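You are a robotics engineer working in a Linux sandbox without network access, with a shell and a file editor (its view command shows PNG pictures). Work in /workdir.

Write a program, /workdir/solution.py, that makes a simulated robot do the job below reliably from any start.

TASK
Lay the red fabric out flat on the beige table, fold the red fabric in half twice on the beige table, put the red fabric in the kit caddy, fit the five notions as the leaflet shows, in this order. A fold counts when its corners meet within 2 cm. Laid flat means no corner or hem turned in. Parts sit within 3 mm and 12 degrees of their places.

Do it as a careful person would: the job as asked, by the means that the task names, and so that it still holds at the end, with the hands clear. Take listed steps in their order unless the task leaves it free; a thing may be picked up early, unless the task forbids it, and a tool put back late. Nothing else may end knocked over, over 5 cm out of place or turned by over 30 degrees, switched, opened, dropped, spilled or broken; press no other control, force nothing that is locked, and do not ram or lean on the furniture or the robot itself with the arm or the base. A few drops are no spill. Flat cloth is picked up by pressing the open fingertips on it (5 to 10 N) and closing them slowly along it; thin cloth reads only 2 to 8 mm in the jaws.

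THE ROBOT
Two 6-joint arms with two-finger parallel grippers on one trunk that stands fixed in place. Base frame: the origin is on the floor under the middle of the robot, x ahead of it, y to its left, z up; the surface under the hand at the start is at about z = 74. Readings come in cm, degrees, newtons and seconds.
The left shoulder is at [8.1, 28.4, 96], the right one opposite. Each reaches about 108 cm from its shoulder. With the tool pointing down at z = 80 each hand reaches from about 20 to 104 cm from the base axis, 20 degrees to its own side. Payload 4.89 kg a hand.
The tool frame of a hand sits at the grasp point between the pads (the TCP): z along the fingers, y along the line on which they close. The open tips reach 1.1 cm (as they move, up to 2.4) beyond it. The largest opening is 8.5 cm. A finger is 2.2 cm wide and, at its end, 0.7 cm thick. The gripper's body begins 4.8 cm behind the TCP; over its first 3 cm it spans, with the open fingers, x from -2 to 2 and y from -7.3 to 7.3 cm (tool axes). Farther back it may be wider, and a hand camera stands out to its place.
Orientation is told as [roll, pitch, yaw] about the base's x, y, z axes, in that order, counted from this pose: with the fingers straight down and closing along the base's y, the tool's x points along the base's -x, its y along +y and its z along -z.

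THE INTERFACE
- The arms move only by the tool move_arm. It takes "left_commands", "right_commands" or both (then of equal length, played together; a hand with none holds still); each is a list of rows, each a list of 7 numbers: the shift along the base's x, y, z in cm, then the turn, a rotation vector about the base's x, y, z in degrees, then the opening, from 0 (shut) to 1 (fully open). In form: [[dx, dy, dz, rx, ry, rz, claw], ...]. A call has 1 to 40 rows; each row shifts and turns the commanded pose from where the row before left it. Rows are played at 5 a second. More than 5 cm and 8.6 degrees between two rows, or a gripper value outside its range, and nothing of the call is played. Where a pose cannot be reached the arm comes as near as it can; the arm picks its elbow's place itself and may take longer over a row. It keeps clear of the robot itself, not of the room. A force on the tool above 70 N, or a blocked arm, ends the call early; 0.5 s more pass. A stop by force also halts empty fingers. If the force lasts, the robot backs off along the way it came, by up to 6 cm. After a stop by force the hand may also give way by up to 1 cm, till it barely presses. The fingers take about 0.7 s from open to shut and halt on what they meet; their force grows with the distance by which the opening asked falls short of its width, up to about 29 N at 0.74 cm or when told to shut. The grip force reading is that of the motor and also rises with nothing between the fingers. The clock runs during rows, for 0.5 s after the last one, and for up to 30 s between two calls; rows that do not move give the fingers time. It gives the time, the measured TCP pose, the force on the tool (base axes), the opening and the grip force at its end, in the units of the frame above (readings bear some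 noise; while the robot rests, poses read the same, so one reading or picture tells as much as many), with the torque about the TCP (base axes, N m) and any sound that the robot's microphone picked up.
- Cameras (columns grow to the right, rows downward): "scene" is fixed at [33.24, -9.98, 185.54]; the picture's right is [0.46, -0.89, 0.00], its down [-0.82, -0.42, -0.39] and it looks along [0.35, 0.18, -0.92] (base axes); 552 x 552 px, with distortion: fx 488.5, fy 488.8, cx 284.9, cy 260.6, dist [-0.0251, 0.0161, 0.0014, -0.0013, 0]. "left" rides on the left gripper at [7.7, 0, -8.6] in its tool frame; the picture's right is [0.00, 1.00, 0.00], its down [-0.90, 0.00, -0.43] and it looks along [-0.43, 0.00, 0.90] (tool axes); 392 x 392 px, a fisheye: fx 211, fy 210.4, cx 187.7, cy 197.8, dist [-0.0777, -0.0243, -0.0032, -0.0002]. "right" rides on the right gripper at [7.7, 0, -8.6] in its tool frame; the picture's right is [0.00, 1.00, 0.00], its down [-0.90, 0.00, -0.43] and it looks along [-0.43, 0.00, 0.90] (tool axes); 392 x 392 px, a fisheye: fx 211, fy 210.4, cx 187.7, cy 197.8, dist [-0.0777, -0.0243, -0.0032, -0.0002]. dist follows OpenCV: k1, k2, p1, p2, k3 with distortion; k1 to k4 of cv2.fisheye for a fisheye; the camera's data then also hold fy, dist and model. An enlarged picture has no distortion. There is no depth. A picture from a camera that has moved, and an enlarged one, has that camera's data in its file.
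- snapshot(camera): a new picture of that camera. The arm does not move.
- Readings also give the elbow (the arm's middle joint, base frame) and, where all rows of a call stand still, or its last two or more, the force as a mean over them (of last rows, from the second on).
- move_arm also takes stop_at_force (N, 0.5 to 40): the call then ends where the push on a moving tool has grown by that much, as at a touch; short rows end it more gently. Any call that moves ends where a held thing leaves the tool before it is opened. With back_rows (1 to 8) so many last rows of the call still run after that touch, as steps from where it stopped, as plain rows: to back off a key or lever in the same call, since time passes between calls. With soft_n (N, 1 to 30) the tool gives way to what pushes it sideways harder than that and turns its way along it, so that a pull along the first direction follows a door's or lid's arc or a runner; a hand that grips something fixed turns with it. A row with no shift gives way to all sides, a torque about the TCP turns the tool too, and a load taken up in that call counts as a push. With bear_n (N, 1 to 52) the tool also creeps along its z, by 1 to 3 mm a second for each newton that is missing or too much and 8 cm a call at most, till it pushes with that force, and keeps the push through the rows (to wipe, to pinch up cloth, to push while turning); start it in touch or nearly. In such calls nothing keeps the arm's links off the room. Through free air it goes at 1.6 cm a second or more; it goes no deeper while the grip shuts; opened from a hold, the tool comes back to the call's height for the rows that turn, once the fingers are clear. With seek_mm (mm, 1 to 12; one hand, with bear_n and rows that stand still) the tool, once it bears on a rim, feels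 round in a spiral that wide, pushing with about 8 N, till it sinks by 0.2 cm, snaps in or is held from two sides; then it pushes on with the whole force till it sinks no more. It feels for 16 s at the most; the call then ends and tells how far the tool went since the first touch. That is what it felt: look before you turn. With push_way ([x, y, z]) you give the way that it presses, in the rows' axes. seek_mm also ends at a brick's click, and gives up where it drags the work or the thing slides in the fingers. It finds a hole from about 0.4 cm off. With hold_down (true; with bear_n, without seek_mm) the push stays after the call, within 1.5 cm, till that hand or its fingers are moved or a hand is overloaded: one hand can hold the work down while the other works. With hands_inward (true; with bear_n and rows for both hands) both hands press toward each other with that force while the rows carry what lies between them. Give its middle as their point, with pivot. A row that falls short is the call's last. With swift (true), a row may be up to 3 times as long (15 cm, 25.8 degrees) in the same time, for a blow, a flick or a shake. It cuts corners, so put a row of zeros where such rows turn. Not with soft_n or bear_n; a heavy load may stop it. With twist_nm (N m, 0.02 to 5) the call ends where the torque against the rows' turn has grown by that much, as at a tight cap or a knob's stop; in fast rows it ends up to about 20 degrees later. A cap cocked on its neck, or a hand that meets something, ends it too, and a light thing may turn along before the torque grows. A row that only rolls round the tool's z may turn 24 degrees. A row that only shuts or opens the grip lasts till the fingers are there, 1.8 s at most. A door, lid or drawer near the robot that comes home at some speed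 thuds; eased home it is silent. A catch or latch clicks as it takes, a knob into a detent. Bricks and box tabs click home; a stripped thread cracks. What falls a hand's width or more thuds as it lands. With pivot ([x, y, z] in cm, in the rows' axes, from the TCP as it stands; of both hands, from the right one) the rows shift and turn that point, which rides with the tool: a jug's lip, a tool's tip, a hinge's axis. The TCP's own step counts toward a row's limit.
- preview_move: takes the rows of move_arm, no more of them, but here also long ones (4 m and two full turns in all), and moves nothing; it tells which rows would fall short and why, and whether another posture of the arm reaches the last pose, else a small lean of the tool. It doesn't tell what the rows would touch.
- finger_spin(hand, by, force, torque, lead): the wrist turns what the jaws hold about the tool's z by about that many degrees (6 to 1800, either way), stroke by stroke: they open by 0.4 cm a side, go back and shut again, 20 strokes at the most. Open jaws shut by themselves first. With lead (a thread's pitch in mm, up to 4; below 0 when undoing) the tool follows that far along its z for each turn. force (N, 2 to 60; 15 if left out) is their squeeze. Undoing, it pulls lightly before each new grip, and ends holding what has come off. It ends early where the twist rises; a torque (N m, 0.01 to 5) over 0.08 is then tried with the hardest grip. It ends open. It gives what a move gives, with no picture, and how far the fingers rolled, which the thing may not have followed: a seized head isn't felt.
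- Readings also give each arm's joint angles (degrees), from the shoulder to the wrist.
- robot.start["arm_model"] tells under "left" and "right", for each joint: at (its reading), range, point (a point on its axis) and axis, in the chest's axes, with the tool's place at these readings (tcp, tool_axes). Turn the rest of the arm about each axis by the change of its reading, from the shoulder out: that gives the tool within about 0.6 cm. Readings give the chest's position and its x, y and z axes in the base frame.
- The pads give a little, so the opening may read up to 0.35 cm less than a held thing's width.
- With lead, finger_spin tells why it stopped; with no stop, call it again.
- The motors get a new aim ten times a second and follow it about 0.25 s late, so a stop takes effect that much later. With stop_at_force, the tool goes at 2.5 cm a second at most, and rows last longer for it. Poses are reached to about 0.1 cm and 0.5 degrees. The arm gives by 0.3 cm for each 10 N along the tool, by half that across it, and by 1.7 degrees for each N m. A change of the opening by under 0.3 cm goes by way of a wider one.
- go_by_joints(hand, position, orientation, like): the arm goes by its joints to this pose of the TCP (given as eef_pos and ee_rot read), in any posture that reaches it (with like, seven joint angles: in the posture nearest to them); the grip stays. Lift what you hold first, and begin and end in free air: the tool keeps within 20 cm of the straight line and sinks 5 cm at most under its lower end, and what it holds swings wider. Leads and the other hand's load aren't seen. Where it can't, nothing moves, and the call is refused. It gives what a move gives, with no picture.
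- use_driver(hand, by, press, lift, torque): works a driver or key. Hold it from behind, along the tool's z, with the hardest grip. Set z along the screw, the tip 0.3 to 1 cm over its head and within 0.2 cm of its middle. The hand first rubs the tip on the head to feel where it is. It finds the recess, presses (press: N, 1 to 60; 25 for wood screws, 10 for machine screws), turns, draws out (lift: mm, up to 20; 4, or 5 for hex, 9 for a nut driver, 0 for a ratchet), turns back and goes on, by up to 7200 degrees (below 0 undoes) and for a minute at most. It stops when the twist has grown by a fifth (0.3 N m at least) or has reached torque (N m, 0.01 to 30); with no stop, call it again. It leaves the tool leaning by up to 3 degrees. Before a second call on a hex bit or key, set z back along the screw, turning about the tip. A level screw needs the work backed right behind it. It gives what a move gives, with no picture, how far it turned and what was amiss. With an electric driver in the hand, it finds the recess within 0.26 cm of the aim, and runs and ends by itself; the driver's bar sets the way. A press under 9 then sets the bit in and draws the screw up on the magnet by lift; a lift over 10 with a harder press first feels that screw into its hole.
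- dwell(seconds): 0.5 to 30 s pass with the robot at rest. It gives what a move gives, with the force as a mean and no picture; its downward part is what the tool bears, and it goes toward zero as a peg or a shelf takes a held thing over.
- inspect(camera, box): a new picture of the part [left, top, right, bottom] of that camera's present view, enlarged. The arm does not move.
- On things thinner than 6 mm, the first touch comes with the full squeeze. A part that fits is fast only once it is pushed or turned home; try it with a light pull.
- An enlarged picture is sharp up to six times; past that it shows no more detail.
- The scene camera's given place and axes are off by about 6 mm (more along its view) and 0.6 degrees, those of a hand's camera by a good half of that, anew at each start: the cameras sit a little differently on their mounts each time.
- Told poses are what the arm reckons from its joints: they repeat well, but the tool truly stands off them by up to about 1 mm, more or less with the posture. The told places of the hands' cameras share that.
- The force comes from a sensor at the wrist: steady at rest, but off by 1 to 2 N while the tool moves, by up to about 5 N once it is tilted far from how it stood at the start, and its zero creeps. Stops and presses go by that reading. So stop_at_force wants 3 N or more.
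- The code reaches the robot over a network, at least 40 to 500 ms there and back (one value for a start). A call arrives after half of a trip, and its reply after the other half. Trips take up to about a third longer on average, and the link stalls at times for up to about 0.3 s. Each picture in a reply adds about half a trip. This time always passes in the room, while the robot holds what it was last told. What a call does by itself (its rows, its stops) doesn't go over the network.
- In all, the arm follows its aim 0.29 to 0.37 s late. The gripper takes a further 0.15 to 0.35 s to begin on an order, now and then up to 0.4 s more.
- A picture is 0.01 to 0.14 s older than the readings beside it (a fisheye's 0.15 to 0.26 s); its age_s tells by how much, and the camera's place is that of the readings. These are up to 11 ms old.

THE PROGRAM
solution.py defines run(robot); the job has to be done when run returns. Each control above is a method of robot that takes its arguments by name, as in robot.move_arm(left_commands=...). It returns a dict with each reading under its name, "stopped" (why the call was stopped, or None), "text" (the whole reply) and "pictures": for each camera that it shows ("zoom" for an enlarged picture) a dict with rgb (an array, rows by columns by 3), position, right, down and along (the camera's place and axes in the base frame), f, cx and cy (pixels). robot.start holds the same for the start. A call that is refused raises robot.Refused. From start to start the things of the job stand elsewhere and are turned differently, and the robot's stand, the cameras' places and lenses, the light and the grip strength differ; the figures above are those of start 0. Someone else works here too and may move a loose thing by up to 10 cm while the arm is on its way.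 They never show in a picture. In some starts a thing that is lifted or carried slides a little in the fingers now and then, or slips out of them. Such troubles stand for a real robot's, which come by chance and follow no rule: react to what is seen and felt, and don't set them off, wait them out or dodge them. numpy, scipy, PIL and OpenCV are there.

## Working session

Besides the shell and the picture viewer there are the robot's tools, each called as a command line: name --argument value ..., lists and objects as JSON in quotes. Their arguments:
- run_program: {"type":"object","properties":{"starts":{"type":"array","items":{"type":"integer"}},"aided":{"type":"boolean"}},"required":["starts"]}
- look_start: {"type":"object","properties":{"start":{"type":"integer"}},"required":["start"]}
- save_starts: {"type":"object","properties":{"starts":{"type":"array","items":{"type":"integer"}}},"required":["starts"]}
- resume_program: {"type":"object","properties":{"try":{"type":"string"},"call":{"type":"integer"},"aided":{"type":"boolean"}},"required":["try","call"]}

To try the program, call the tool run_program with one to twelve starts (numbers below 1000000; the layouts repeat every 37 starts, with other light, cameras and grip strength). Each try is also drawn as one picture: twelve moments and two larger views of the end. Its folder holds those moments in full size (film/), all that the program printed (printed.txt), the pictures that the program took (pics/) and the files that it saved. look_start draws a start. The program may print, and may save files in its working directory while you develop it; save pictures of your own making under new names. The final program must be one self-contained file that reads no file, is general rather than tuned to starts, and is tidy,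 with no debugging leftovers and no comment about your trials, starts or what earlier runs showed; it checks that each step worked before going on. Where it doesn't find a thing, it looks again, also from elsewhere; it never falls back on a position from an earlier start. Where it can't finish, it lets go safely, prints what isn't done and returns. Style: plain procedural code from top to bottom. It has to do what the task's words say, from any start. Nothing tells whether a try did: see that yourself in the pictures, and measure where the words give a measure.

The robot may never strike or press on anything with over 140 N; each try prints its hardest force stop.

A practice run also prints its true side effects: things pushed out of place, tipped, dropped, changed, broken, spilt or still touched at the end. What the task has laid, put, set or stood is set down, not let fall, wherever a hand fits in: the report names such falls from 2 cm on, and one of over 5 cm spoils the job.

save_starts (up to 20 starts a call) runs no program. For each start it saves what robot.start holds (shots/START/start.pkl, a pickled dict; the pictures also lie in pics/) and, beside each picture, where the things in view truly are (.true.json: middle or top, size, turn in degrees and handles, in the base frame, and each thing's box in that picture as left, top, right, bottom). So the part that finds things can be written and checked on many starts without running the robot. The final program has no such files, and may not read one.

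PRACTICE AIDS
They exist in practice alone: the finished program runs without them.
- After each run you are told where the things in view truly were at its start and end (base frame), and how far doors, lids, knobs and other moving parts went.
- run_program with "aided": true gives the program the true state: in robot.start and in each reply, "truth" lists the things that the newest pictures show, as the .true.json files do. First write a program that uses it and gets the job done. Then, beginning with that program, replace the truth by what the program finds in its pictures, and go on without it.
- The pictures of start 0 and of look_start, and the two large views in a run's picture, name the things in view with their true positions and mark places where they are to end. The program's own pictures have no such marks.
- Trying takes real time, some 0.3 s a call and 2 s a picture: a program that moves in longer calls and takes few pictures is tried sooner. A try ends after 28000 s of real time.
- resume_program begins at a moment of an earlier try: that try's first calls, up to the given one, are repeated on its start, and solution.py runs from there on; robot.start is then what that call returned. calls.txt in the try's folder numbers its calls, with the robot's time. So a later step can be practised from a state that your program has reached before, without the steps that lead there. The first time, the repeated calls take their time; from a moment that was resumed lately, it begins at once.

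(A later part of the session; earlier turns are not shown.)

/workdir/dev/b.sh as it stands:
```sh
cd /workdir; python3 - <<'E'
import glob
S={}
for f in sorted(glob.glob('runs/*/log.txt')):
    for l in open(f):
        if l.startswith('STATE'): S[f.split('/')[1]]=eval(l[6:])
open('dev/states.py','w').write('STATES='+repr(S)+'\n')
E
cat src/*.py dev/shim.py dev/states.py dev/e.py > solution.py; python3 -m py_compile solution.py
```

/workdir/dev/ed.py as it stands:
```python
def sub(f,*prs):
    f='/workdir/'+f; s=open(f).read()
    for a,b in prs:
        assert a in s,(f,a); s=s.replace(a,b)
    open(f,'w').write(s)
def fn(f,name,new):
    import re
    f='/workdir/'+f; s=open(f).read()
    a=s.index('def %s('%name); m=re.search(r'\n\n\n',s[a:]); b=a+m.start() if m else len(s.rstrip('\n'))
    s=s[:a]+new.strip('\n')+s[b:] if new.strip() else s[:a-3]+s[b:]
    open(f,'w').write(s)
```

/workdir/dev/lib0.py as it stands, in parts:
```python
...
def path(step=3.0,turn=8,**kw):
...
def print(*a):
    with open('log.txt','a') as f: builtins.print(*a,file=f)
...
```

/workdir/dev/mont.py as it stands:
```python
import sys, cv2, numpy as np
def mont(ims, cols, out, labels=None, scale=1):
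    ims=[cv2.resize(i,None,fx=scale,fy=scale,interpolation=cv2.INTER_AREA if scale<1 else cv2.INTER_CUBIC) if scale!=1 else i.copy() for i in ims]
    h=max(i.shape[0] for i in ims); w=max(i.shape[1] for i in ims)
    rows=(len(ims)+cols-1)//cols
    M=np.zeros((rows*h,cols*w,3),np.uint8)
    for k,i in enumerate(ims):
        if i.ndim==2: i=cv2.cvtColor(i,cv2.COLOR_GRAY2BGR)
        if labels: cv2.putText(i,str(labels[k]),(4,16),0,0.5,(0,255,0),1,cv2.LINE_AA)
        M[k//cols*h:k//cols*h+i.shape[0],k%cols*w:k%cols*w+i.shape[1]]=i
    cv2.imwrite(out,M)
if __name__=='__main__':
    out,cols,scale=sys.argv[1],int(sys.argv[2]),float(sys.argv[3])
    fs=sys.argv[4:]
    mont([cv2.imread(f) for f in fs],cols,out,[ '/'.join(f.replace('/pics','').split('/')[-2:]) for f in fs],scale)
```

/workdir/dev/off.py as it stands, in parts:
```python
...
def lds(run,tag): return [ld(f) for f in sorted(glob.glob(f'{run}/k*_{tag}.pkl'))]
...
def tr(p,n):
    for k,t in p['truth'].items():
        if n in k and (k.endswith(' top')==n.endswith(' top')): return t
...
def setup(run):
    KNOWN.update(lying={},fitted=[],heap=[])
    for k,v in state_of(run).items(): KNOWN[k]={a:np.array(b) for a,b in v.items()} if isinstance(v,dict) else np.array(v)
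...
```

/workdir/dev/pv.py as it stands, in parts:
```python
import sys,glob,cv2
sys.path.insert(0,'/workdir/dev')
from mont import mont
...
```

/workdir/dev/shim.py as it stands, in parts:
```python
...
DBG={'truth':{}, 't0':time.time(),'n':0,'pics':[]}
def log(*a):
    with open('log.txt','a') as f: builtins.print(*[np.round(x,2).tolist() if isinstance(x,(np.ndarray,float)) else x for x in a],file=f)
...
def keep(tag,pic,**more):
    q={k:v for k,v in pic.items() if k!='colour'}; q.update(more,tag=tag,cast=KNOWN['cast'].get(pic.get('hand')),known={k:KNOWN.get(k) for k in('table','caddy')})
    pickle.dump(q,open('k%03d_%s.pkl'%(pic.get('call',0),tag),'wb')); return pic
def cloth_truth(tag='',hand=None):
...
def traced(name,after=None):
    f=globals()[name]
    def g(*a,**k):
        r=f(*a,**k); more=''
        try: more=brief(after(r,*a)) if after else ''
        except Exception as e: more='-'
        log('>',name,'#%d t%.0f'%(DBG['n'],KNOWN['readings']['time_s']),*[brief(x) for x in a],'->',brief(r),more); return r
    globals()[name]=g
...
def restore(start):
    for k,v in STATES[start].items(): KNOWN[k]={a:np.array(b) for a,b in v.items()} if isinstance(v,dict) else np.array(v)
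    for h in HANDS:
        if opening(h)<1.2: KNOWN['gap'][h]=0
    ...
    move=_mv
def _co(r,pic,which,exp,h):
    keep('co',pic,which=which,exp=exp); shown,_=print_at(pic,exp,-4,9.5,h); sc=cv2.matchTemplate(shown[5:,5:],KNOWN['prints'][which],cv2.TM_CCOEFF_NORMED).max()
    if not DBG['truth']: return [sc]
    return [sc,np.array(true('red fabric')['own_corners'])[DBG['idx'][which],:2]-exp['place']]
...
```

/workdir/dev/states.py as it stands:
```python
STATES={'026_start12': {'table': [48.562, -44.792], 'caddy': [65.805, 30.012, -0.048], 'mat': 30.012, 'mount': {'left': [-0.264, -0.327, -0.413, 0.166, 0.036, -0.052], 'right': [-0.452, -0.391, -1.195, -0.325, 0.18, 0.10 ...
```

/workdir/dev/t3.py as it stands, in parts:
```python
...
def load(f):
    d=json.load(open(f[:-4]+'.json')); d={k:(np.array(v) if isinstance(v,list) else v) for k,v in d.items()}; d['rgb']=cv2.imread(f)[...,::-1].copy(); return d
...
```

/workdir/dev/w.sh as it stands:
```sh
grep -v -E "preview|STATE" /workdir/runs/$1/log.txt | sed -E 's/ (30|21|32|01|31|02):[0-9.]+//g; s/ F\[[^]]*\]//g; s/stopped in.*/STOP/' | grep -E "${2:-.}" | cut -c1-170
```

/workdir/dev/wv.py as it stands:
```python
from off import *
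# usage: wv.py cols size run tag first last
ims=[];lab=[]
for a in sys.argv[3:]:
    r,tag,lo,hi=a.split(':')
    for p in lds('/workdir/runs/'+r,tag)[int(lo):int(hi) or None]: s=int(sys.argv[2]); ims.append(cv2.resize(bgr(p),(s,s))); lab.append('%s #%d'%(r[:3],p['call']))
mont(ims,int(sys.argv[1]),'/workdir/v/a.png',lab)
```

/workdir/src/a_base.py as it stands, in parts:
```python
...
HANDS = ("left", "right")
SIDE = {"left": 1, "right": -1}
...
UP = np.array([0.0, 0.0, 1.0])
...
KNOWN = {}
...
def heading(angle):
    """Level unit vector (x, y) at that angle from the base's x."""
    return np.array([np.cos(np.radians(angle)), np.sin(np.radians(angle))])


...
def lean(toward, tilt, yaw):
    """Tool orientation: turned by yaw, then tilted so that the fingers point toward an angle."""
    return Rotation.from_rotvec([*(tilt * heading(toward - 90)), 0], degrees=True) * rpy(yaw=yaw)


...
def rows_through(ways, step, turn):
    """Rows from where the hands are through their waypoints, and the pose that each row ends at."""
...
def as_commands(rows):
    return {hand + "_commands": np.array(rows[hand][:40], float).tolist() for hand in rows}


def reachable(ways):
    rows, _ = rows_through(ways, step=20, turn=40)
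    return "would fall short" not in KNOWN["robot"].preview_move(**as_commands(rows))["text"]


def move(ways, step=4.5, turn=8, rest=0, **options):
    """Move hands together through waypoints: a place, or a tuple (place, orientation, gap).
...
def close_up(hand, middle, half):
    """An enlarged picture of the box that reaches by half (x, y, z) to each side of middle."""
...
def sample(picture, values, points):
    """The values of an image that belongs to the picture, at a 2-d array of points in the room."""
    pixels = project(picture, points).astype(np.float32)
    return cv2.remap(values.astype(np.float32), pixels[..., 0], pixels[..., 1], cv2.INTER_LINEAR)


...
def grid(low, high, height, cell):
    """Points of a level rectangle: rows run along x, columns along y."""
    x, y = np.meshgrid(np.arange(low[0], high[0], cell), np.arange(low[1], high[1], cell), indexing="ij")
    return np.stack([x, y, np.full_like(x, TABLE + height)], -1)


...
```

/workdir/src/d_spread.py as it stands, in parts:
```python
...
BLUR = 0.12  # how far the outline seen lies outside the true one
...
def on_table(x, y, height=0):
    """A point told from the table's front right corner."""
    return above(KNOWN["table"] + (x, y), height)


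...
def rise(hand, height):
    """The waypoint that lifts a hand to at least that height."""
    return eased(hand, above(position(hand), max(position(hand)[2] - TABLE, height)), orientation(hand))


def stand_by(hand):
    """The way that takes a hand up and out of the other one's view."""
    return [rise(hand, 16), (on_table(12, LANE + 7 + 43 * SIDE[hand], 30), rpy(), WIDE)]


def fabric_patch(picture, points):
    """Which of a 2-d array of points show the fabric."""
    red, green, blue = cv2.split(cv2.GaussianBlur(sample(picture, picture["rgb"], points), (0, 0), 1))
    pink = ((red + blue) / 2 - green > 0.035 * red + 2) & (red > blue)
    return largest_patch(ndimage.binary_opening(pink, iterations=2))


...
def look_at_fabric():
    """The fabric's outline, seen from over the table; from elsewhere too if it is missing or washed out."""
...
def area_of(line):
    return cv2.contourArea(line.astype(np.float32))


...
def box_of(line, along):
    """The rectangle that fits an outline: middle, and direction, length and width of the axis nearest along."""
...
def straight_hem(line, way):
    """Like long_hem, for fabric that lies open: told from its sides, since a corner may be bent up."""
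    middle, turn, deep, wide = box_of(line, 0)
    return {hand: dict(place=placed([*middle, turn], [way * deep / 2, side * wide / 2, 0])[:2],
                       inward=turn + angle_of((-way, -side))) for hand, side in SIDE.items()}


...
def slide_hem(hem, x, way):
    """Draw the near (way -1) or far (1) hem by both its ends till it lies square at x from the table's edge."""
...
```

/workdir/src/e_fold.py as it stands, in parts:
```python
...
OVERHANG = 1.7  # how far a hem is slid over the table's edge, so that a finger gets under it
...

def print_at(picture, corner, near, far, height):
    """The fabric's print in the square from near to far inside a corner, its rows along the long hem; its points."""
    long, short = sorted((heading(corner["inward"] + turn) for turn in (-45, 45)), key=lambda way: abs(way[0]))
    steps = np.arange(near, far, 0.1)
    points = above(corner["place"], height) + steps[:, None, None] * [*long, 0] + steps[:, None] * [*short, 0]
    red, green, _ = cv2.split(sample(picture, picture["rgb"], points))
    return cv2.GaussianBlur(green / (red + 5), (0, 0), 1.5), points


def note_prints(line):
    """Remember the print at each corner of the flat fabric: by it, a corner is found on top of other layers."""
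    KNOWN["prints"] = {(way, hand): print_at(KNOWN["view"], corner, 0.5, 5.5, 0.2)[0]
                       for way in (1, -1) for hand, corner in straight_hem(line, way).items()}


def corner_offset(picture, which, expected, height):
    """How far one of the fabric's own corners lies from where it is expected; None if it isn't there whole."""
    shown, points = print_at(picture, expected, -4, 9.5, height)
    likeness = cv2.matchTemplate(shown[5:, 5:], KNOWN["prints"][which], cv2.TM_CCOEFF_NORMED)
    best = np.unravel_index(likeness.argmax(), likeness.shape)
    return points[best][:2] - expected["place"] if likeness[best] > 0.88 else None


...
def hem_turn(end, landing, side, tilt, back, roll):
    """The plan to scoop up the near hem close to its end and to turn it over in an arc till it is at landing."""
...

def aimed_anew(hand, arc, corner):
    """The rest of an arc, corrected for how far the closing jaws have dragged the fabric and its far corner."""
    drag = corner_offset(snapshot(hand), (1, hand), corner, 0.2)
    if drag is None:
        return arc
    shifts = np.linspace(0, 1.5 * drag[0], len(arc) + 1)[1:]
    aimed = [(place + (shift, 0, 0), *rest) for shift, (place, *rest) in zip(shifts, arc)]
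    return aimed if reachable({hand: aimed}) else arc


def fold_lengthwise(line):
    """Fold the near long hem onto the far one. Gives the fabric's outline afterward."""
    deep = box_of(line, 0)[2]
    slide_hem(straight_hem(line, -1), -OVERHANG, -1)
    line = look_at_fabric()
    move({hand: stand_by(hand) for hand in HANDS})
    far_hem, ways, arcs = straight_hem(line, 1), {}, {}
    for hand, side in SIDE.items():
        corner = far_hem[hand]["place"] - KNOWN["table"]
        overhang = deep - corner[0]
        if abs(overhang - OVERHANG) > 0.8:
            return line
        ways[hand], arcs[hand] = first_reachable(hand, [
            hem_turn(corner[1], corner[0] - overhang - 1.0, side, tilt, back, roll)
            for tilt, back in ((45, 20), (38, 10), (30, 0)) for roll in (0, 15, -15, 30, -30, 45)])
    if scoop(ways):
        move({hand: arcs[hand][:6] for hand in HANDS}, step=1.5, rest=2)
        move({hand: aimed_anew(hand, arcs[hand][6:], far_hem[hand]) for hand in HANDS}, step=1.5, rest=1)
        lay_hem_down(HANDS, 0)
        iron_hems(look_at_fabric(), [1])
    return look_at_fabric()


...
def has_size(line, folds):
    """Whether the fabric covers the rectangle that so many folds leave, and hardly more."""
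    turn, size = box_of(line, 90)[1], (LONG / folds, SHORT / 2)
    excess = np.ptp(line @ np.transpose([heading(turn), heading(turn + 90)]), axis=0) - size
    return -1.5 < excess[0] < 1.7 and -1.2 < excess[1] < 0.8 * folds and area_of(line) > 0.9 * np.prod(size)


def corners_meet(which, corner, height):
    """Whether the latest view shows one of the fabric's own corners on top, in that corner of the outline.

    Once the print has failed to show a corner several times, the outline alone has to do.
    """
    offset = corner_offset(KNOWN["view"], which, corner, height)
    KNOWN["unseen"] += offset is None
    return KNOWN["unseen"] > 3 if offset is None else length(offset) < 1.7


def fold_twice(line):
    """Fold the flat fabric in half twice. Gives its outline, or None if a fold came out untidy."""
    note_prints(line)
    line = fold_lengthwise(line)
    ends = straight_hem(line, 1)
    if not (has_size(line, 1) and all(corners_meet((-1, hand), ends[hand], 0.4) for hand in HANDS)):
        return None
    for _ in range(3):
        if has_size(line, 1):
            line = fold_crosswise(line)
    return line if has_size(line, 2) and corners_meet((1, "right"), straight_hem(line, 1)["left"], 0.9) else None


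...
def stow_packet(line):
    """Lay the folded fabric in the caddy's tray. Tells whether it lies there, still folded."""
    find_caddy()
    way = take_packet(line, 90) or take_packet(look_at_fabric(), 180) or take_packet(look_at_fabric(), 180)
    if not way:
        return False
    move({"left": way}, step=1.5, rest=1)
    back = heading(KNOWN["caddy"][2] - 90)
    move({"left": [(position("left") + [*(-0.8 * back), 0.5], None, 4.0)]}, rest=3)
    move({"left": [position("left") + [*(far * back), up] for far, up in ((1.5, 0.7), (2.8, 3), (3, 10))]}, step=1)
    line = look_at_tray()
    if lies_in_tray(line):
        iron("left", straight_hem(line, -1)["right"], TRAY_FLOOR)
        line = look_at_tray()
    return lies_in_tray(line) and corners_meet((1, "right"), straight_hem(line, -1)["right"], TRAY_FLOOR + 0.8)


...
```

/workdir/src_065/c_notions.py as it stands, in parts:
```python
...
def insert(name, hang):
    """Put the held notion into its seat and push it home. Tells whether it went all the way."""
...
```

View /workdir/v/a.png

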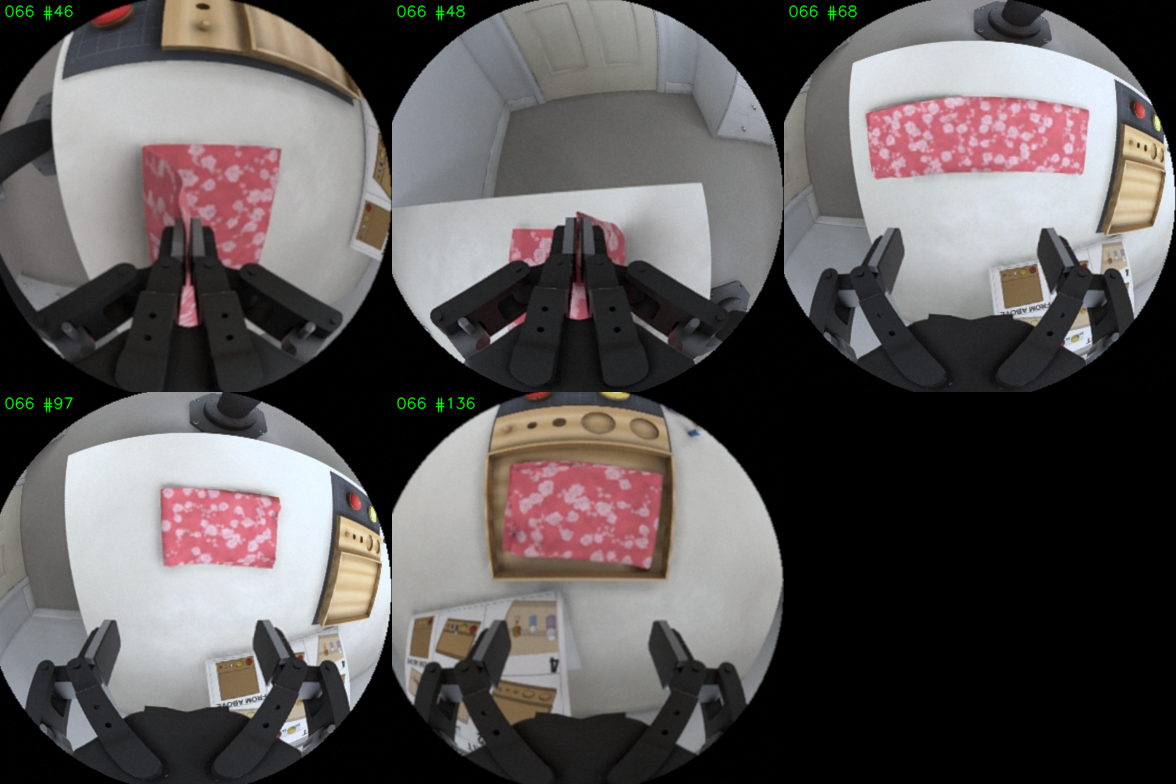

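```bash
cd /workdir && cat > dev/tz.py <<'E'
from off import *
def TC(p): return np.array(tr(p,'red fabric')['own_corners'])
R=[]
for run in sorted(sum([glob.glob('/workdir/runs/%s_*'%a) for a in sys.argv[1:]],[])):
    for p in lds(run,'fab'):
        l=p['line']
        if l is None or p['known']['table'] is None or not p['truth']: continue
        C=TC(p)[:,:2]; D=np.linalg.norm(C[:,None]-C,axis=2)
        if not (600<area_of(l)<800 and l[:,1].min()>p['known']['table'][1]+2 and (D<5).sum()==8 and D.max()>43): continue
        e=max(abs(C[i,0]-C[j,0]) for i in range(4) for j in range(4) if D[i,j]<5)
        m,turn,_,_=box_of(l,90); q=(l-m)@np.transpose([heading(turn),heading(turn+90)])
        R.append([e,np.ptp(q[:,1]),min(cv2.minAreaRect(l.astype(np.float32))[1]),max(np.ptp(q[s*q[:,0]>16,1]) for s in (1,-1))])
R=np.array(sorted(R)); print(R[-14:].T); g=R[:,0]<1.0; print(len(R),R[g].mean(0),R[g].std(0),R[g].max(0))
E
python dev/tz.py 045 055 062 066
```

```text
[[ 1.1   1.1   1.1   1.1   1.2   1.2   1.7   1.7   2.1   2.1   2.2   2.6   2.9   2.9 ]
 [15.33 15.26 15.29 15.4  15.59 15.67 15.67 15.72 15.39 15.52 16.28 15.95 16.53 16.55]
 [15.32 15.18 15.2  15.4  15.57 15.65 15.61 15.65 15.35 15.46 16.09 15.77 16.41 16.41]
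 [15.12 15.12 15.22 15.3  15.41 15.41 15.18 15.35 15.06 15.12 16.01 15.62 16.4  16.4 ]]
58 [ 0.52 15.35 15.3  15.22] [0.23 0.18 0.16 0.17] [ 0.9  15.72 15.6  15.56]
```

```bash
cd /workdir && cat > /tmp/e.py <<'E'
import sys; sys.path.insert(0,'/workdir/dev')
from ed import *
fn('src/e_fold.py','aimed_anew','''
def corner_drag(hand, corner):
    """How far along x a far corner has moved from that place, as the hand over it sees."""
    middle = corner - (0, 2 * SIDE[hand])
    points = grid(middle - (4, 1), middle + (2, 1), 0.2, 0.1)
    patch = fabric_patch(snapshot(hand), points)
    return np.median(patch.sum(0)) * 0.1 - 4 - BLUR if patch[0].all() else 0


def aimed_anew(hand, arc, corner):
    """The rest of an arc, corrected for fabric that the closing jaws have drawn over the table's edge."""
    shifts = np.linspace(0, 1.5 * corner_drag(hand, corner), len(arc) + 1)[1:]
    aimed = [(place + (shift, 0, 0), *rest) for shift, (place, *rest) in zip(shifts, arc)]
    return aimed if reachable({hand: aimed}) else arc
''')
fn('src/e_fold.py','corners_meet','''
def corners_meet(which, corner, height, slack):
    """Whether the latest view shows one of the fabric's own corners on top, within slack (x, y) of the outline's.

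    Once the print has failed to show a corner several times, the outline alone has to do.
    """
    offset = corner_offset(which, corner, height)
    KNOWN["unseen"] += offset is None
    return KNOWN["unseen"] > 3 if offset is None else np.all(abs(offset) < slack)
''')
sub('src/e_fold.py',("far_hem[hand]) for hand in HANDS}","far_hem[hand][\"place\"]) for hand in HANDS}"),
("ends[hand], 0.4)","ends[hand], 0.4, (1.7, 1.1))"),
('''    return line if has_size(line, 2) and corners_meet((1, "right"), straight_hem(line, 1)["left"], 0.9) else None''',
'''    even = has_size(line, 2) and corners_meet((1, "right"), straight_hem(line, 1)["left"], 0.9, (1.1, 1.7))
    return line if even else None'''),
("TRAY_FLOOR + 0.8)","1.9, (1.1, 1.5))"),
("def print_at(picture, corner,","def print_at(corner,"),
('cv2.split(sample(picture, picture["rgb"], points))\n    return cv2.Gau','cv2.split(sample(KNOWN["view"], KNOWN["view"]["rgb"], points))\n    return cv2.Gau'),
('print_at(KNOWN["view"], corner','print_at(corner'),("def corner_offset(picture, which","def corner_offset(which"),("print_at(picture, expected","print_at(expected"))
s=open('/workdir/dev/shim.py').read()
s=s.replace("def _co(r,pic,which,exp,h):\n    keep('co',pic,which=which,exp=exp); shown,_=print_at(pic,exp","def _co(r,which,exp,h):\n    shown,_=print_at(exp")
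s+='''
_ss=snapshot
def snapshot(h):
    DBG['last']=_ss(h); return DBG['last']
def _cd(r,h,c):
    keep('mid',DBG['last']); C=cloth_truth('mid'); return C[DBG['idx'][1,h],:2]-c
traced('corner_drag',_cd)
'''
open('/workdir/dev/shim.py','w').write(s)
E
python /tmp/e.py; bash dev/b.sh; awk 'length>120' src/*.py
```

```text
(no output)
```

resume_program --try "059_start114" --call 185 --aided true

```text
start 114: the program ran to its end; ended at 511 s after 49 calls; force stops 0; side effects: none; picture: runs/067_start114/film.png
truly, at the start (base frame, cm): red fabric middle [64.8, -15.5, 76.2], its own corners [[72.5, -21.1, 74.3], [65.8, -5.1, 74.6], [66.6, -17.4, 78.7], [63.1, -31.7, 74.1]], 21% lying open; beige table top [86.5, 22.0, 74.0], turned 90.0 degrees; kit caddy top [75.3, 25.0, 75.1], turned -90.0 degrees; fabric glue pen middle [50.3, 44.6, 75.0], turned -166.0 degrees; round tape measure middle [50.8, 30.8, 75.4], turned -90.0 degrees; brass thimble middle [52.3, 47.8, 75.1], turned 164.0 degrees; pincushion middle [50.8, 17.9, 76.3], turned -90.0 degrees; chalk liner middle [52.9, 0.9, 77.0], turned 167.0 degrees; black class mat middle [66.0, 25.0, 74.1], turned -90.0 degrees; kit caddy middle [71.2, 25.0, 76.0], turned -90.0 degrees
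truly, at the end (base frame, cm): red fabric middle [56.3, -22.0, 74.1], its own corners [[70.9, -44.6, 74.1], [70.7, 0.9, 74.1], [40.9, 0.4, 74.0], [41.5, -44.3, 74.3]], 98% lying open; beige table top [86.5, 22.0, 74.0], turned 90.0 degrees; kit caddy top [75.3, 25.0, 75.1], turned -90.0 degrees; fabric glue pen middle [50.3, 44.6, 75.0], turned -166.0 degrees; round tape measure middle [50.8, 30.8, 75.4], turned -90.0 degrees; brass thimble middle [52.3, 47.8, 75.1], turned 164.0 degrees; pincushion middle [50.8, 17.9, 76.3], turned -90.0 degrees; chalk liner middle [57.3, 45.0, 77.0], turned 167.0 degrees; black class mat middle [66.0, 25.0, 74.1], turned -90.0 degrees; kit caddy middle [71.2, 25.0, 76.0], turned -90.0 degrees
```

```bash
cd /workdir && bash dev/w.sh 067_start114 "^> (corner_|note_pr|has_size|scoop|lies)|Trace|Error|TRUE" | sed -E "s/\{'place[^}]*\}//"
```

```text
TRUE look#6 area 1340 [[75.9, -44.6, 74.1], [75.7, 0.9, 74.1], [46.0, 0.5, 74.4], [46.6, -44.6, 74.6]] 1.0 74.6
TRUE look#10 area 1328 [[75.9, -44.6, 74.1], [75.7, 0.9, 74.1], [46.0, 0.5, 74.4], [46.6, -44.6, 74.6]] 1.0 74.6
> note_prints #10 t446 .. -> None [[0.27, 0.15], [0.06, -0.2], [-0.47, 0.01], [-0.28, 0.07]]
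TRUE look#21 area 1315 [[70.9, -44.5, 74.1], [70.9, 0.8, 74.1], [41.1, 0.5, 73.7], [41.5, -44.4, 73.6]] 0.99 74.5
> scoop #45 t500 {'left': ['..', '..'], 'right': ['..', '..']} -> False 
TRUE look#49 area 1318 [[70.9, -44.6, 74.1], [70.7, 0.9, 74.1], [40.9, 0.4, 74.0], [41.5, -44.3, 74.3]] 0.98 74.5
> has_size #49 t510 .. 1 -> False [[46.01, 30.4], [90.38, 45.28, 28.75], 1318.34]
```

```bash
cd /workdir && grep -E "^  #(4[0-5]) " runs/067_start114/log.txt | cut -c1-260;  grep -E "^  #(4[0-5]) " runs/066_start114/log.txt | cut -c1-260; grep -h "^> scoop" runs/0[45]5_*/log.txt | sed -E "s/#[0-9]+ t[0-9]+//" | sort | uniq -c
```

```text
  #42 t=487 l20 [40.29, -2.48, 80.55] [45.1, 0.0, -89.7] F[3.4, 1.1, -0.7] o6.00 r20 [41.14, -41.13, 80.35] [-39.4, 37.6, 63.4] F[-1.8, -1.0, 2.8] o6.03
  #43 t=492 l18 [44.66, -2.45, 78.11] [45.0, 0.0, -90.2] F[2.5, 0.8, -0.7] o6.00 r18 [45.29, -41.3, 78.01] [-39.0, 38.0, 63.7] F[-2.5, -0.5, 2.7] o6.03
  #44 t=496 l12 [42.1, -2.47, 76.48] [45.1, -0.1, -90.2] F[3.3, 1.5, -0.6] o0.15 r12 [42.61, -40.94, 76.93] [-39.5, 37.5, 62.9] F[-1.8, -0.4, 2.8] o0.00
  #45 t=500 l16 [40.25, -2.4, 80.42] [44.9, -0.2, -89.8] F[2.9, 0.9, -1.2] o6.03 r16 [40.99, -41.16, 80.33] [-39.2, 38.0, 63.7] F[-2.0, -0.9, 2.7] o6.00
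  #42 t=486 l20 [40.21, -2.6, 80.5] [45.0, -0.2, -90.1] F[2.5, 0.9, -1.1] o6.00 r20 [41.05, -41.36, 80.33] [-39.3, 37.5, 63.5] F[-1.9, -0.6, 3.0] o6.03
  #43 t=490 l18 [44.65, -2.6, 78.24] [45.0, -0.2, -90.1] F[2.2, 1.2, -0.9] o6.00 r18 [45.37, -41.42, 78.06] [-39.4, 37.8, 63.2] F[-2.7, -0.3, 2.8] o6.03
  #44 t=494 l12 [42.09, -2.61, 76.39] [44.8, 0.2, -90.2] F[2.8, 1.0, -1.0] o0.15 r12 [42.63, -41.0, 76.92] [-39.6, 37.7, 63.1] F[-1.8, -0.4, 4.5] o0.24
  #45 t=498 l18 [58.0, -2.65, 87.16] [6.1, 0.1, -89.9] F[0.3, -0.1, 0.4] o0.15 r18 [57.57, -40.98, 87.13] [-16.5, 43.6, 78.4] F[-2.0, -0.9, 2.4] o0.24
      5 > scoop  {'left': ['..', '..'], 'right': ['..', '..']} -> False 
     24 > scoop  {'left': ['..', '..'], 'right': ['..', '..']} -> True 
     23 > scoop  {'left': ['..', '..']} -> True 
     23 > scoop  {'right': ['..', '..']} -> True 
```

```bash
cd /workdir && cat > dev/e.py <<'E'
def experiment(robot):
    restore('062_start114'); line=look_at_fabric()
    slide_hem(straight_hem(line, -1), -OVERHANG, -1)
    line = look_at_fabric()
    move({hand: stand_by(hand) for hand in HANDS})
    c=straight_hem(line,1)['right']['place']-KNOWN['table']
    (under,shut),arc=hem_turn(c[1],25,-1,45,20,45)
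    tgt=on_table(-1,c[1]+2,0)
    move({'left':[(on_table(-3,c[1]+22,20),lean(-90,60,-90)),(on_table(-2,c[1]+22,7),lean(-90,65,-90))]},rest=2)
    h='right'
    move({h: [rise(h, 12), (under[0][0] + 6 * UP, *under[0][1:]), under[0]]})
    def shot():
        keep('w',close_up('left',tgt,(5,0,4))); keep('r',snapshot('right')); cloth_truth('w')
    move({h:under[:2]},step=1,rest=1); shot()
    for w in under[2:]: move({h:[w]},step=1,rest=1); shot()
    for i in (0,3,6): move({h:shut[i:i+3]},rest=1); shot()
E
bash dev/b.sh
```

```text
(no output)
```

resume_program --try "059_start114" --call 185 --aided true

```text
start 114: the program ran to its end; ended at 487 s after 25 calls; force stops 0; side effects: none; picture: runs/068_start114/film.png
truly, at the start (base frame, cm): red fabric middle [64.8, -15.5, 76.2], its own corners [[72.5, -21.1, 74.3], [65.8, -5.1, 74.6], [66.6, -17.4, 78.7], [63.1, -31.7, 74.1]], 21% lying open; beige table top [86.5, 22.0, 74.0], turned 90.0 degrees; kit caddy top [75.3, 25.0, 75.1], turned -90.0 degrees; fabric glue pen middle [50.3, 44.6, 75.0], turned -166.0 degrees; round tape measure middle [50.8, 30.8, 75.4], turned -90.0 degrees; brass thimble middle [52.3, 47.8, 75.1], turned 164.0 degrees; pincushion middle [50.8, 17.9, 76.3], turned -90.0 degrees; chalk liner middle [52.9, 0.9, 77.0], turned 167.0 degrees; black class mat middle [66.0, 25.0, 74.1], turned -90.0 degrees; kit caddy middle [71.2, 25.0, 76.0], turned -90.0 degrees
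truly, at the end (base frame, cm): red fabric middle [56.3, -22.0, 74.0], its own corners [[70.7, -44.6, 74.1], [71.1, 0.7, 74.1], [41.2, 0.7, 73.7], [41.4, -44.3, 73.4]], 98% lying open; beige table top [86.5, 22.0, 74.0], turned 90.0 degrees; kit caddy top [75.3, 25.0, 75.1], turned -90.0 degrees; fabric glue pen middle [50.3, 44.6, 75.0], turned -166.0 degrees; round tape measure middle [50.8, 30.8, 75.4], turned -90.0 degrees; brass thimble middle [52.3, 47.8, 75.1], turned 164.0 degrees; pincushion middle [50.8, 17.9, 76.3], turned -90.0 degrees; chalk liner middle [57.3, 45.0, 77.0], turned 167.0 degrees
EXC
```

```bash
cd /workdir && bash dev/w.sh 068_start114 "Trace|Error|TRUE"; python dev/wv.py 4 300 068_start114:w:0:0 068_start114:r:0:0
```

```text
TRUE look#6 area 1341 [[75.9, -44.6, 74.1], [75.7, 0.9, 74.1], [46.0, 0.5, 74.4], [46.6, -44.6, 74.6]] 1.0 74.6
TRUE look#10 area 1327 [[75.9, -44.6, 74.1], [75.7, 0.9, 74.1], [46.0, 0.5, 74.4], [46.6, -44.6, 74.6]] 1.0 74.6
TRUE look#21 area 1314 [[70.7, -44.6, 74.1], [71.1, 0.7, 74.1], [41.2, 0.7, 73.7], [41.4, -44.3, 73.4]] 0.98 74.5
Traceback (most recent call last):
RuntimeError: a pose is out of reachTraceback (most recent call last):
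  File "/workdir/dev/wv.py", line 7, in <module>
    mont(ims,int(sys.argv[1]),'/workdir/v/a.png',lab)
    ~~~~^^^^^^^^^^^^^^^^^^^^^^^^^^^^^^^^^^^^^^^^^^^^^
  File "/workdir/dev/mont.py", line 4, in mont
    h=max(i.shape[0] for i in ims); w=max(i.shape[1] for i in ims)
ValueError: max() iterable argument is empty
```

View /workdir/v/a.png

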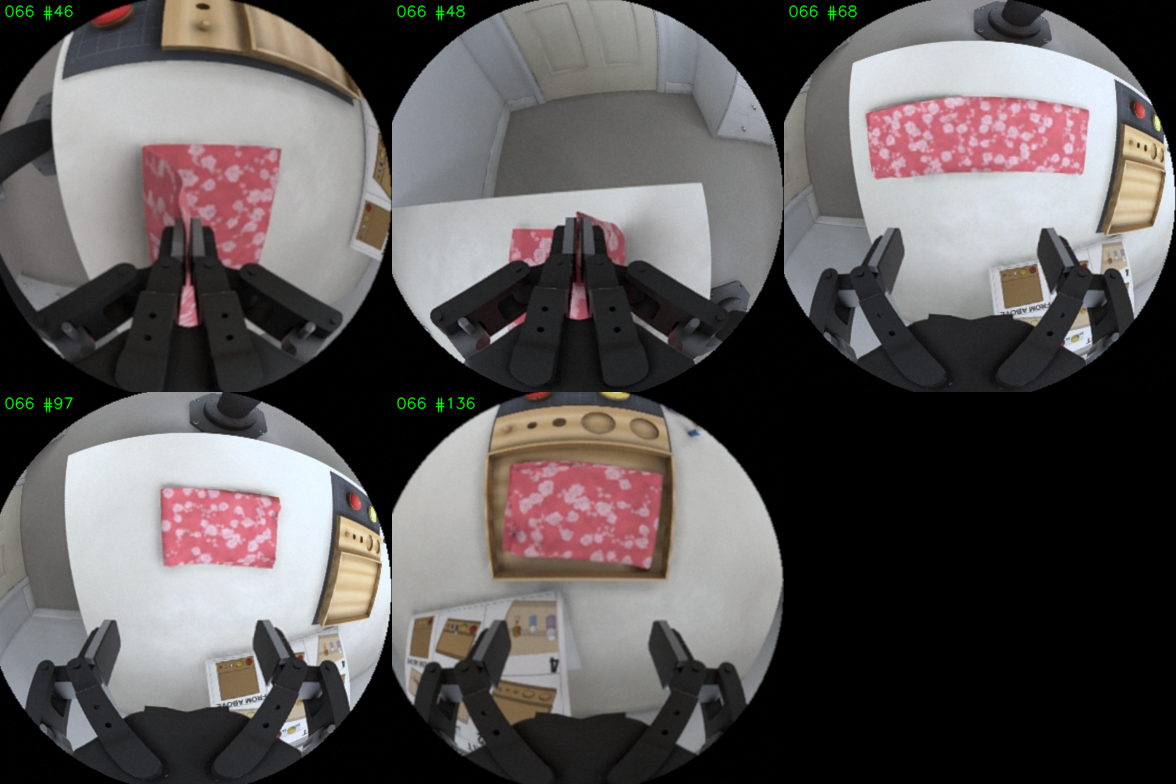

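```bash
cd /workdir && grep -E "^  #(2[2-5]) " runs/068_start114/log.txt | cut -c1-330; python - <<'E'
import sys; sys.path.insert(0,'/workdir/dev')
from off import *
setup('062_start114')
for r in (45,-45,30,-30):
    (u,s),a=hem_turn(5,25,-1,45,20,r); print(r,u[-1][0],u[-1][1].as_euler('xyz',degrees=True),u[-1][1].apply(UP))
E
```

```text
  #22 t=474 l9 [55.54, 28.12, 103.99] [0.0, 0.2, 0.2] F[0.1, 0.4, 0.5] o8.52 r9 [55.4, -57.86, 103.94] [0.0, -0.1, 0.0] F[0.4, 0.5, 0.1] o8.52
  #23 t=480 l24 [41.52, -22.57, 80.92] [0.1, -65.2, -90.2] F[1.8, 4.7, -3.0] o8.52
  #24 t=485 r20 [40.11, -41.42, 80.64] [-55.0, 29.9, 54.7] F[-2.5, -0.8, 3.2] o6.03
  #25 t=487 r8 [40.38, -41.31, 78.16] [-54.7, 30.3, 54.8] F[-2.7, -0.8, 3.2] o6.03 right hand out of reach, approached as far as the arm can: row 4 (row 4: the arm would meet the robot's body; short by 0.3 cm and 0.0 degrees)
45 [ 44.43 -41.53  78.35] [-54.74  30.    54.74] [-0.5   0.71  0.5 ]
-45 [ 44.43 -41.76  78.35] [-54.74 -30.   125.26] [-0.5  -0.71  0.5 ]
30 [ 44.39 -41.41  78.4 ] [-49.11  20.7   67.79] [-0.61  0.5   0.61]
-30 [ 44.39 -41.88  78.4 ] [-49.11 -20.7  112.21] [-0.61 -0.5   0.61]
```

```bash
cd /workdir && python - <<'E'
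exec(open('dev/states.py').read())
D={}
for k,v in STATES.items(): D[int(k.split('start')[1])%37]=[round(x) for x in v['table']]
print(sorted(D.items(),key=lambda kv:kv[1]))
E
cat > dev/e.py <<'E'
def experiment(robot):
    restore('062_start114')
    move({hand: stand_by(hand) for hand in HANDS})
    for T in ((38,-52),(38,-42),(38,-32),(43,-52),(43,-42),(43,-32),(48,-52),(48,-42),(48,-32)):
        KNOWN['table']=np.array(T,float); s=''
        for tilt in (45,38,30,22):
            for roll in (-60,-45,-30,0,30,45,60):
                (u,sh),arc=hem_turn(5,25,-1,tilt,0,roll)
                rows,_=rows_through({'right':[*u,(u[1][0]-0.8,*u[1][1:]),sh[-1]]},20,40)
                t=robot.r.preview_move(**as_commands(rows))['text']
                if 'fall short' in t:
                    why=re.search(r'row \d+: ([^;)]*)',t); why=why.group(1) if why else t[:80]
                    W=DBG.setdefault('why',[])
                    if why not in W: W.append(why); log('WHY',len(W)-1,t[:400])
                    s+=str(W.index(why))
                else: s+='.'
            s+='  '
        log('MAP',T,s)
E
bash dev/b.sh
```

```text
[(13, [38, -45]), (9, [38, -45]), (1, [39, -40]), (3, [43, -50]), (6, [43, -50]), (19, [44, -50]), (8, [44, -45]), (0, [44, -40]), (4, [48, -50]), (10, [48, -45]), (15, [48, -45]), (11, [48, -40]), (12, [49, -45]), (18, [49, -45]), (17, [54, -50]), (14, [54, -50]), (7, [54, -45]), (2, [54, -45]), (5, [54, -35]), (16, [59, -50])]
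```

resume_program --try "059_start114" --call 185 --aided true

```text
start 114: the program ran to its end; ended at 525 s after 255 calls; force stops 0; side effects: none; picture: runs/069_start114/film.png
truly, at the start (base frame, cm): red fabric middle [64.8, -15.5, 76.2], its own corners [[72.5, -21.1, 74.3], [65.8, -5.1, 74.6], [66.6, -17.4, 78.7], [63.1, -31.7, 74.1]], 21% lying open; beige table top [86.5, 22.0, 74.0], turned 90.0 degrees; kit caddy top [75.3, 25.0, 75.1], turned -90.0 degrees; fabric glue pen middle [50.3, 44.6, 75.0], turned -166.0 degrees; round tape measure middle [50.8, 30.8, 75.4], turned -90.0 degrees; brass thimble middle [52.3, 47.8, 75.1], turned 164.0 degrees; pincushion middle [50.8, 17.9, 76.3], turned -90.0 degrees; chalk liner middle [52.9, 0.9, 77.0], turned 167.0 degrees; black class mat middle [66.0, 25.0, 74.1], turned -90.0 degrees; kit caddy middle [71.2, 25.0, 76.0], turned -90.0 degrees
truly, at the end (base frame, cm): red fabric middle [61.3, -22.1, 74.1], its own corners [[75.9, -44.6, 74.1], [75.7, 0.9, 74.1], [46.0, 0.5, 74.4], [46.6, -44.6, 74.6]], 100% lying open; beige table top [86.5, 22.0, 74.0], turned 90.0 degrees; kit caddy top [75.3, 25.0, 75.1], turned -90.0 degrees; fabric glue pen middle [50.3, 44.6, 75.0], turned -166.0 degrees; round tape measure middle [50.8, 30.8, 75.4], turned -90.0 degrees; brass thimble middle [52.3, 47.8, 75.1], turned 164.0 degrees; pincushion middle [50.8, 17.9, 76.3], turned -90.0 degrees; chalk liner middle [57.3, 45.0, 77.0], turned 167.0 degrees; black class mat middle [66.0, 25.0, 74.1], turned -90.0 degrees; kit caddy middle [71.2, 25.0, 76.0], turned -90.0 degrees
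```

```bash
cd /workdir && grep -E "^(MAP|WHY|Trace|.*Error|real)" runs/069_start114/log.txt
```

```text
WHY 0 right hand would fall short: row 5, 6, 7, 8, 9, 10, 11, 12 (row 5: joint 6 at its end (1 is at the shoulder); short by 6.6 cm and 26.0 degrees; another posture of the arm reaches the last pose)
WHY 1 right hand would fall short: row 4, 5, 6, 7, 8, 9, 10, 11 (row 4: the arm would meet the robot's body; short by 7.0 cm and 24.0 degrees; another posture of the arm reaches the last pose)
MAP (38, -52) 0011111  0011111  0011111  001111.  
MAP (38, -42) 011111.  01111..  01111..  0111...  
MAP (38, -32) 1111...  1111...  1111...  1111...  
MAP (43, -52) 0011111  001111.  00.11..  0..1...  
MAP (43, -42) 011111.  0111...  0.11...  ..11...  
MAP (43, -32) 1111...  1111...  .11....  ..1....  
MAP (48, -52) 00111..  00.11..  0......  .......  
MAP (48, -42) 0.11...  0.11...  .......  .......  
MAP (48, -32) .11....  .11....  .......  .......  
real 126.53 sim 435.2
```

```bash
cd /workdir && ls dev shots | head -80 | tr '\n' ' '; python - <<'E'
import pickle,glob
s=pickle.load(open(sorted(glob.glob('/workdir/shots/*/start.pkl'))[0],'rb'))
import pprint
for h in ('right','left'):
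    m=s['arm_model'][h]
    for k,v in m.items():
        if isinstance(v,list) and isinstance(v[0],dict):
            for j in v: print(j)
        else: print(k,v)
E
sed -n 1,3p runs/066_start114/calls.txt | cut -c1-300
```

```text
dev: ai.py b.sh ch.py cn.py cy.py dm.py e.py e_air.py e_full.py e_hang.py ed.py f1.py fab.py fin.py fl.py fo.py hang.py heap.py kin.py l.sh last.sh lay.py ld.py lg.py lib0.py lo.py mont.py off.py pi.py pv.py r.sh rg.py s.py sc.py shim.py sn.py st.py states.py t1.py t2.py t3.py t4.py tf.py th.py th2.py th3.py tx.py tx2.py ty.py tz.py w.sh watch.py wv.py z.py zc.py zt.py  shots: 0 1 10 11 12 13 14 15 16 17 18 19 2 3 4 5 6 7 8 9 at [13.31, 6.51, 0.0, 102.34, 108.87, 89.96, 13.35]
range [[-170.0, 170.0], [-95.0, 112.0], [0.0, 0.0], [2.0, 164.0], [-66.0, 273.0], [-170.0, 170.0], [-175.0, 175.0]]
point [[6.0, -42.0, 0.0], [2.82, -28.57, 0.0], [2.82, -28.57, 0.0], [10.53, -40.21, 42.23], [46.63, -31.67, 29.56], [43.71, -19.31, 29.56], [53.44, -17.0, 19.56]]
axis [[0.0, 0.0, 1.0], [-0.2303, 0.9731, 0.0], [0.0, 0.0, 0.0], [-0.2303, 0.9731, 0.0], [0.2303, -0.9731, 0.0], [-0.9731, -0.2303, -0.0003], [0.0002, 0.0008, -1.0]]
slides [False, False, False, False, False, False, False]
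tcp [53.44, -16.99, 5.36]
tool_axes [[-1.0, 0.0005, -0.0002], [0.0005, 1.0, 0.0008], [0.0002, 0.0008, -1.0]]
at [-8.84, 12.85, 0.0, 90.58, 103.42, 90.01, -8.85]
range [[-170.0, 170.0], [-95.0, 112.0], [0.0, 0.0], [2.0, 164.0], [-66.0, 273.0], [-170.0, 170.0], [-175.0, 175.0]]
point [[6.0, 42.0, 0.0], [8.12, 28.36, 0.0], [8.12, 28.36, 0.0], [15.45, 42.76, 41.44], [53.12, 48.62, 32.33], [55.07, 36.07, 32.33], [64.95, 37.61, 22.33]]
axis [[0.0, 0.0, -1.0], [-0.1536, 0.9881, 0.0], [0.0, 0.0, 0.0], [-0.1536, 0.9881, 0.0], [0.1536, -0.9881, 0.0], [0.9881, 0.1536, -0.0001], [0.0002, -0.0001, 1.0]]
slides [False, False, False, False, False, False, False]
tcp [64.95, 37.61, 8.13]
tool_axes [[-1.0, 0.0001, 0.0002], [0.0001, 1.0, 0.0001], [-0.0002, 0.0001, -1.0]]
1 0.3 s preview_move
2 2.5 s move_arm
3 2.9 s snapshot
```

```bash
cd /workdir && cat dev/kin.py
```

```text
import pickle, numpy as np
from scipy.spatial.transform import Rotation as Rot
AM=pickle.load(open('/workdir/shots/0/start.pkl','rb'))['arm_model']
CH=np.array([0,0,96.])
DOWN=np.diag([-1.,1.,-1.])
def fk(h,q):
    m=AM[h]; R=np.eye(3); t=np.zeros(3); pts=[]; axs=[]
    for a,p,q0,qq in zip(m['axis'],m['point'],m['at'],q):
        a=np.array(a); p=np.array(p)
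        pts.append(R@p+t+CH); axs.append(R@a)
        if not a.any(): continue
        Q=Rot.from_rotvec(a/np.linalg.norm(a)*np.radians(qq-q0)).as_matrix()
        t=t+R@(p-Q@p); R=R@Q
    return R@np.array(m['tcp'])+t+CH,R@np.array(m['tool_axes']).T@DOWN,np.array(pts),np.array(axs)
def ik(h,p,R,q=None):
    q=np.array(AM[h]['at'] if q is None else q,float)
    for i in range(200):
        t,M,pts,ax=fk(h,q)
        e=np.r_[np.array(p)-t,30*(R*Rot.from_matrix(M).inv()).as_rotvec()]
        if np.linalg.norm(e)<0.01: break
        J=np.vstack([np.cross(ax,t-pts).T,30*ax.T])
        dq=np.linalg.solve(J.T@J+0.5*np.eye(7),J.T@e)
        dq*=min(1,0.15/np.abs(dq).max())
        q+=np.degrees(dq); q[3]=max(q[3],2)
    rg=np.array(AM[h]['range'])
    return q,np.linalg.norm(e)<0.05 and np.all(q>=rg[:,0]-1e-6) and np.all(q<=rg[:,1]+1e-6),pts
def rpy(r=0,p=0,y=0): return Rot.from_euler('xyz',[r,p,y],degrees=True)
if __name__=='__main__':
    np.set_printoptions(precision=1,suppress=True,linewidth=200)
    for h,R,z in (('left',rpy(),76.4),('left',rpy(),100),('left',rpy(),115),('left',Rot.from_rotvec(np.radians([-22,-22,0])),76.4),('left',Rot.from_rotvec(np.radians([-22,-22,0])),115),('right',rpy(),76.4),('right',rpy(),120)):
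        print(h,R.as_rotvec(degrees=True),z)
        out=[]
        for y in range(-50,61,10):
            best=None;q=None
            for x in range(36,115,2):
                q,ok,_=ik(h,[x,y,z],R,q)
                if ok: best=x
                elif best: break
                else: q=None; break
            out.append((y,best))
        print('  ',out)
```

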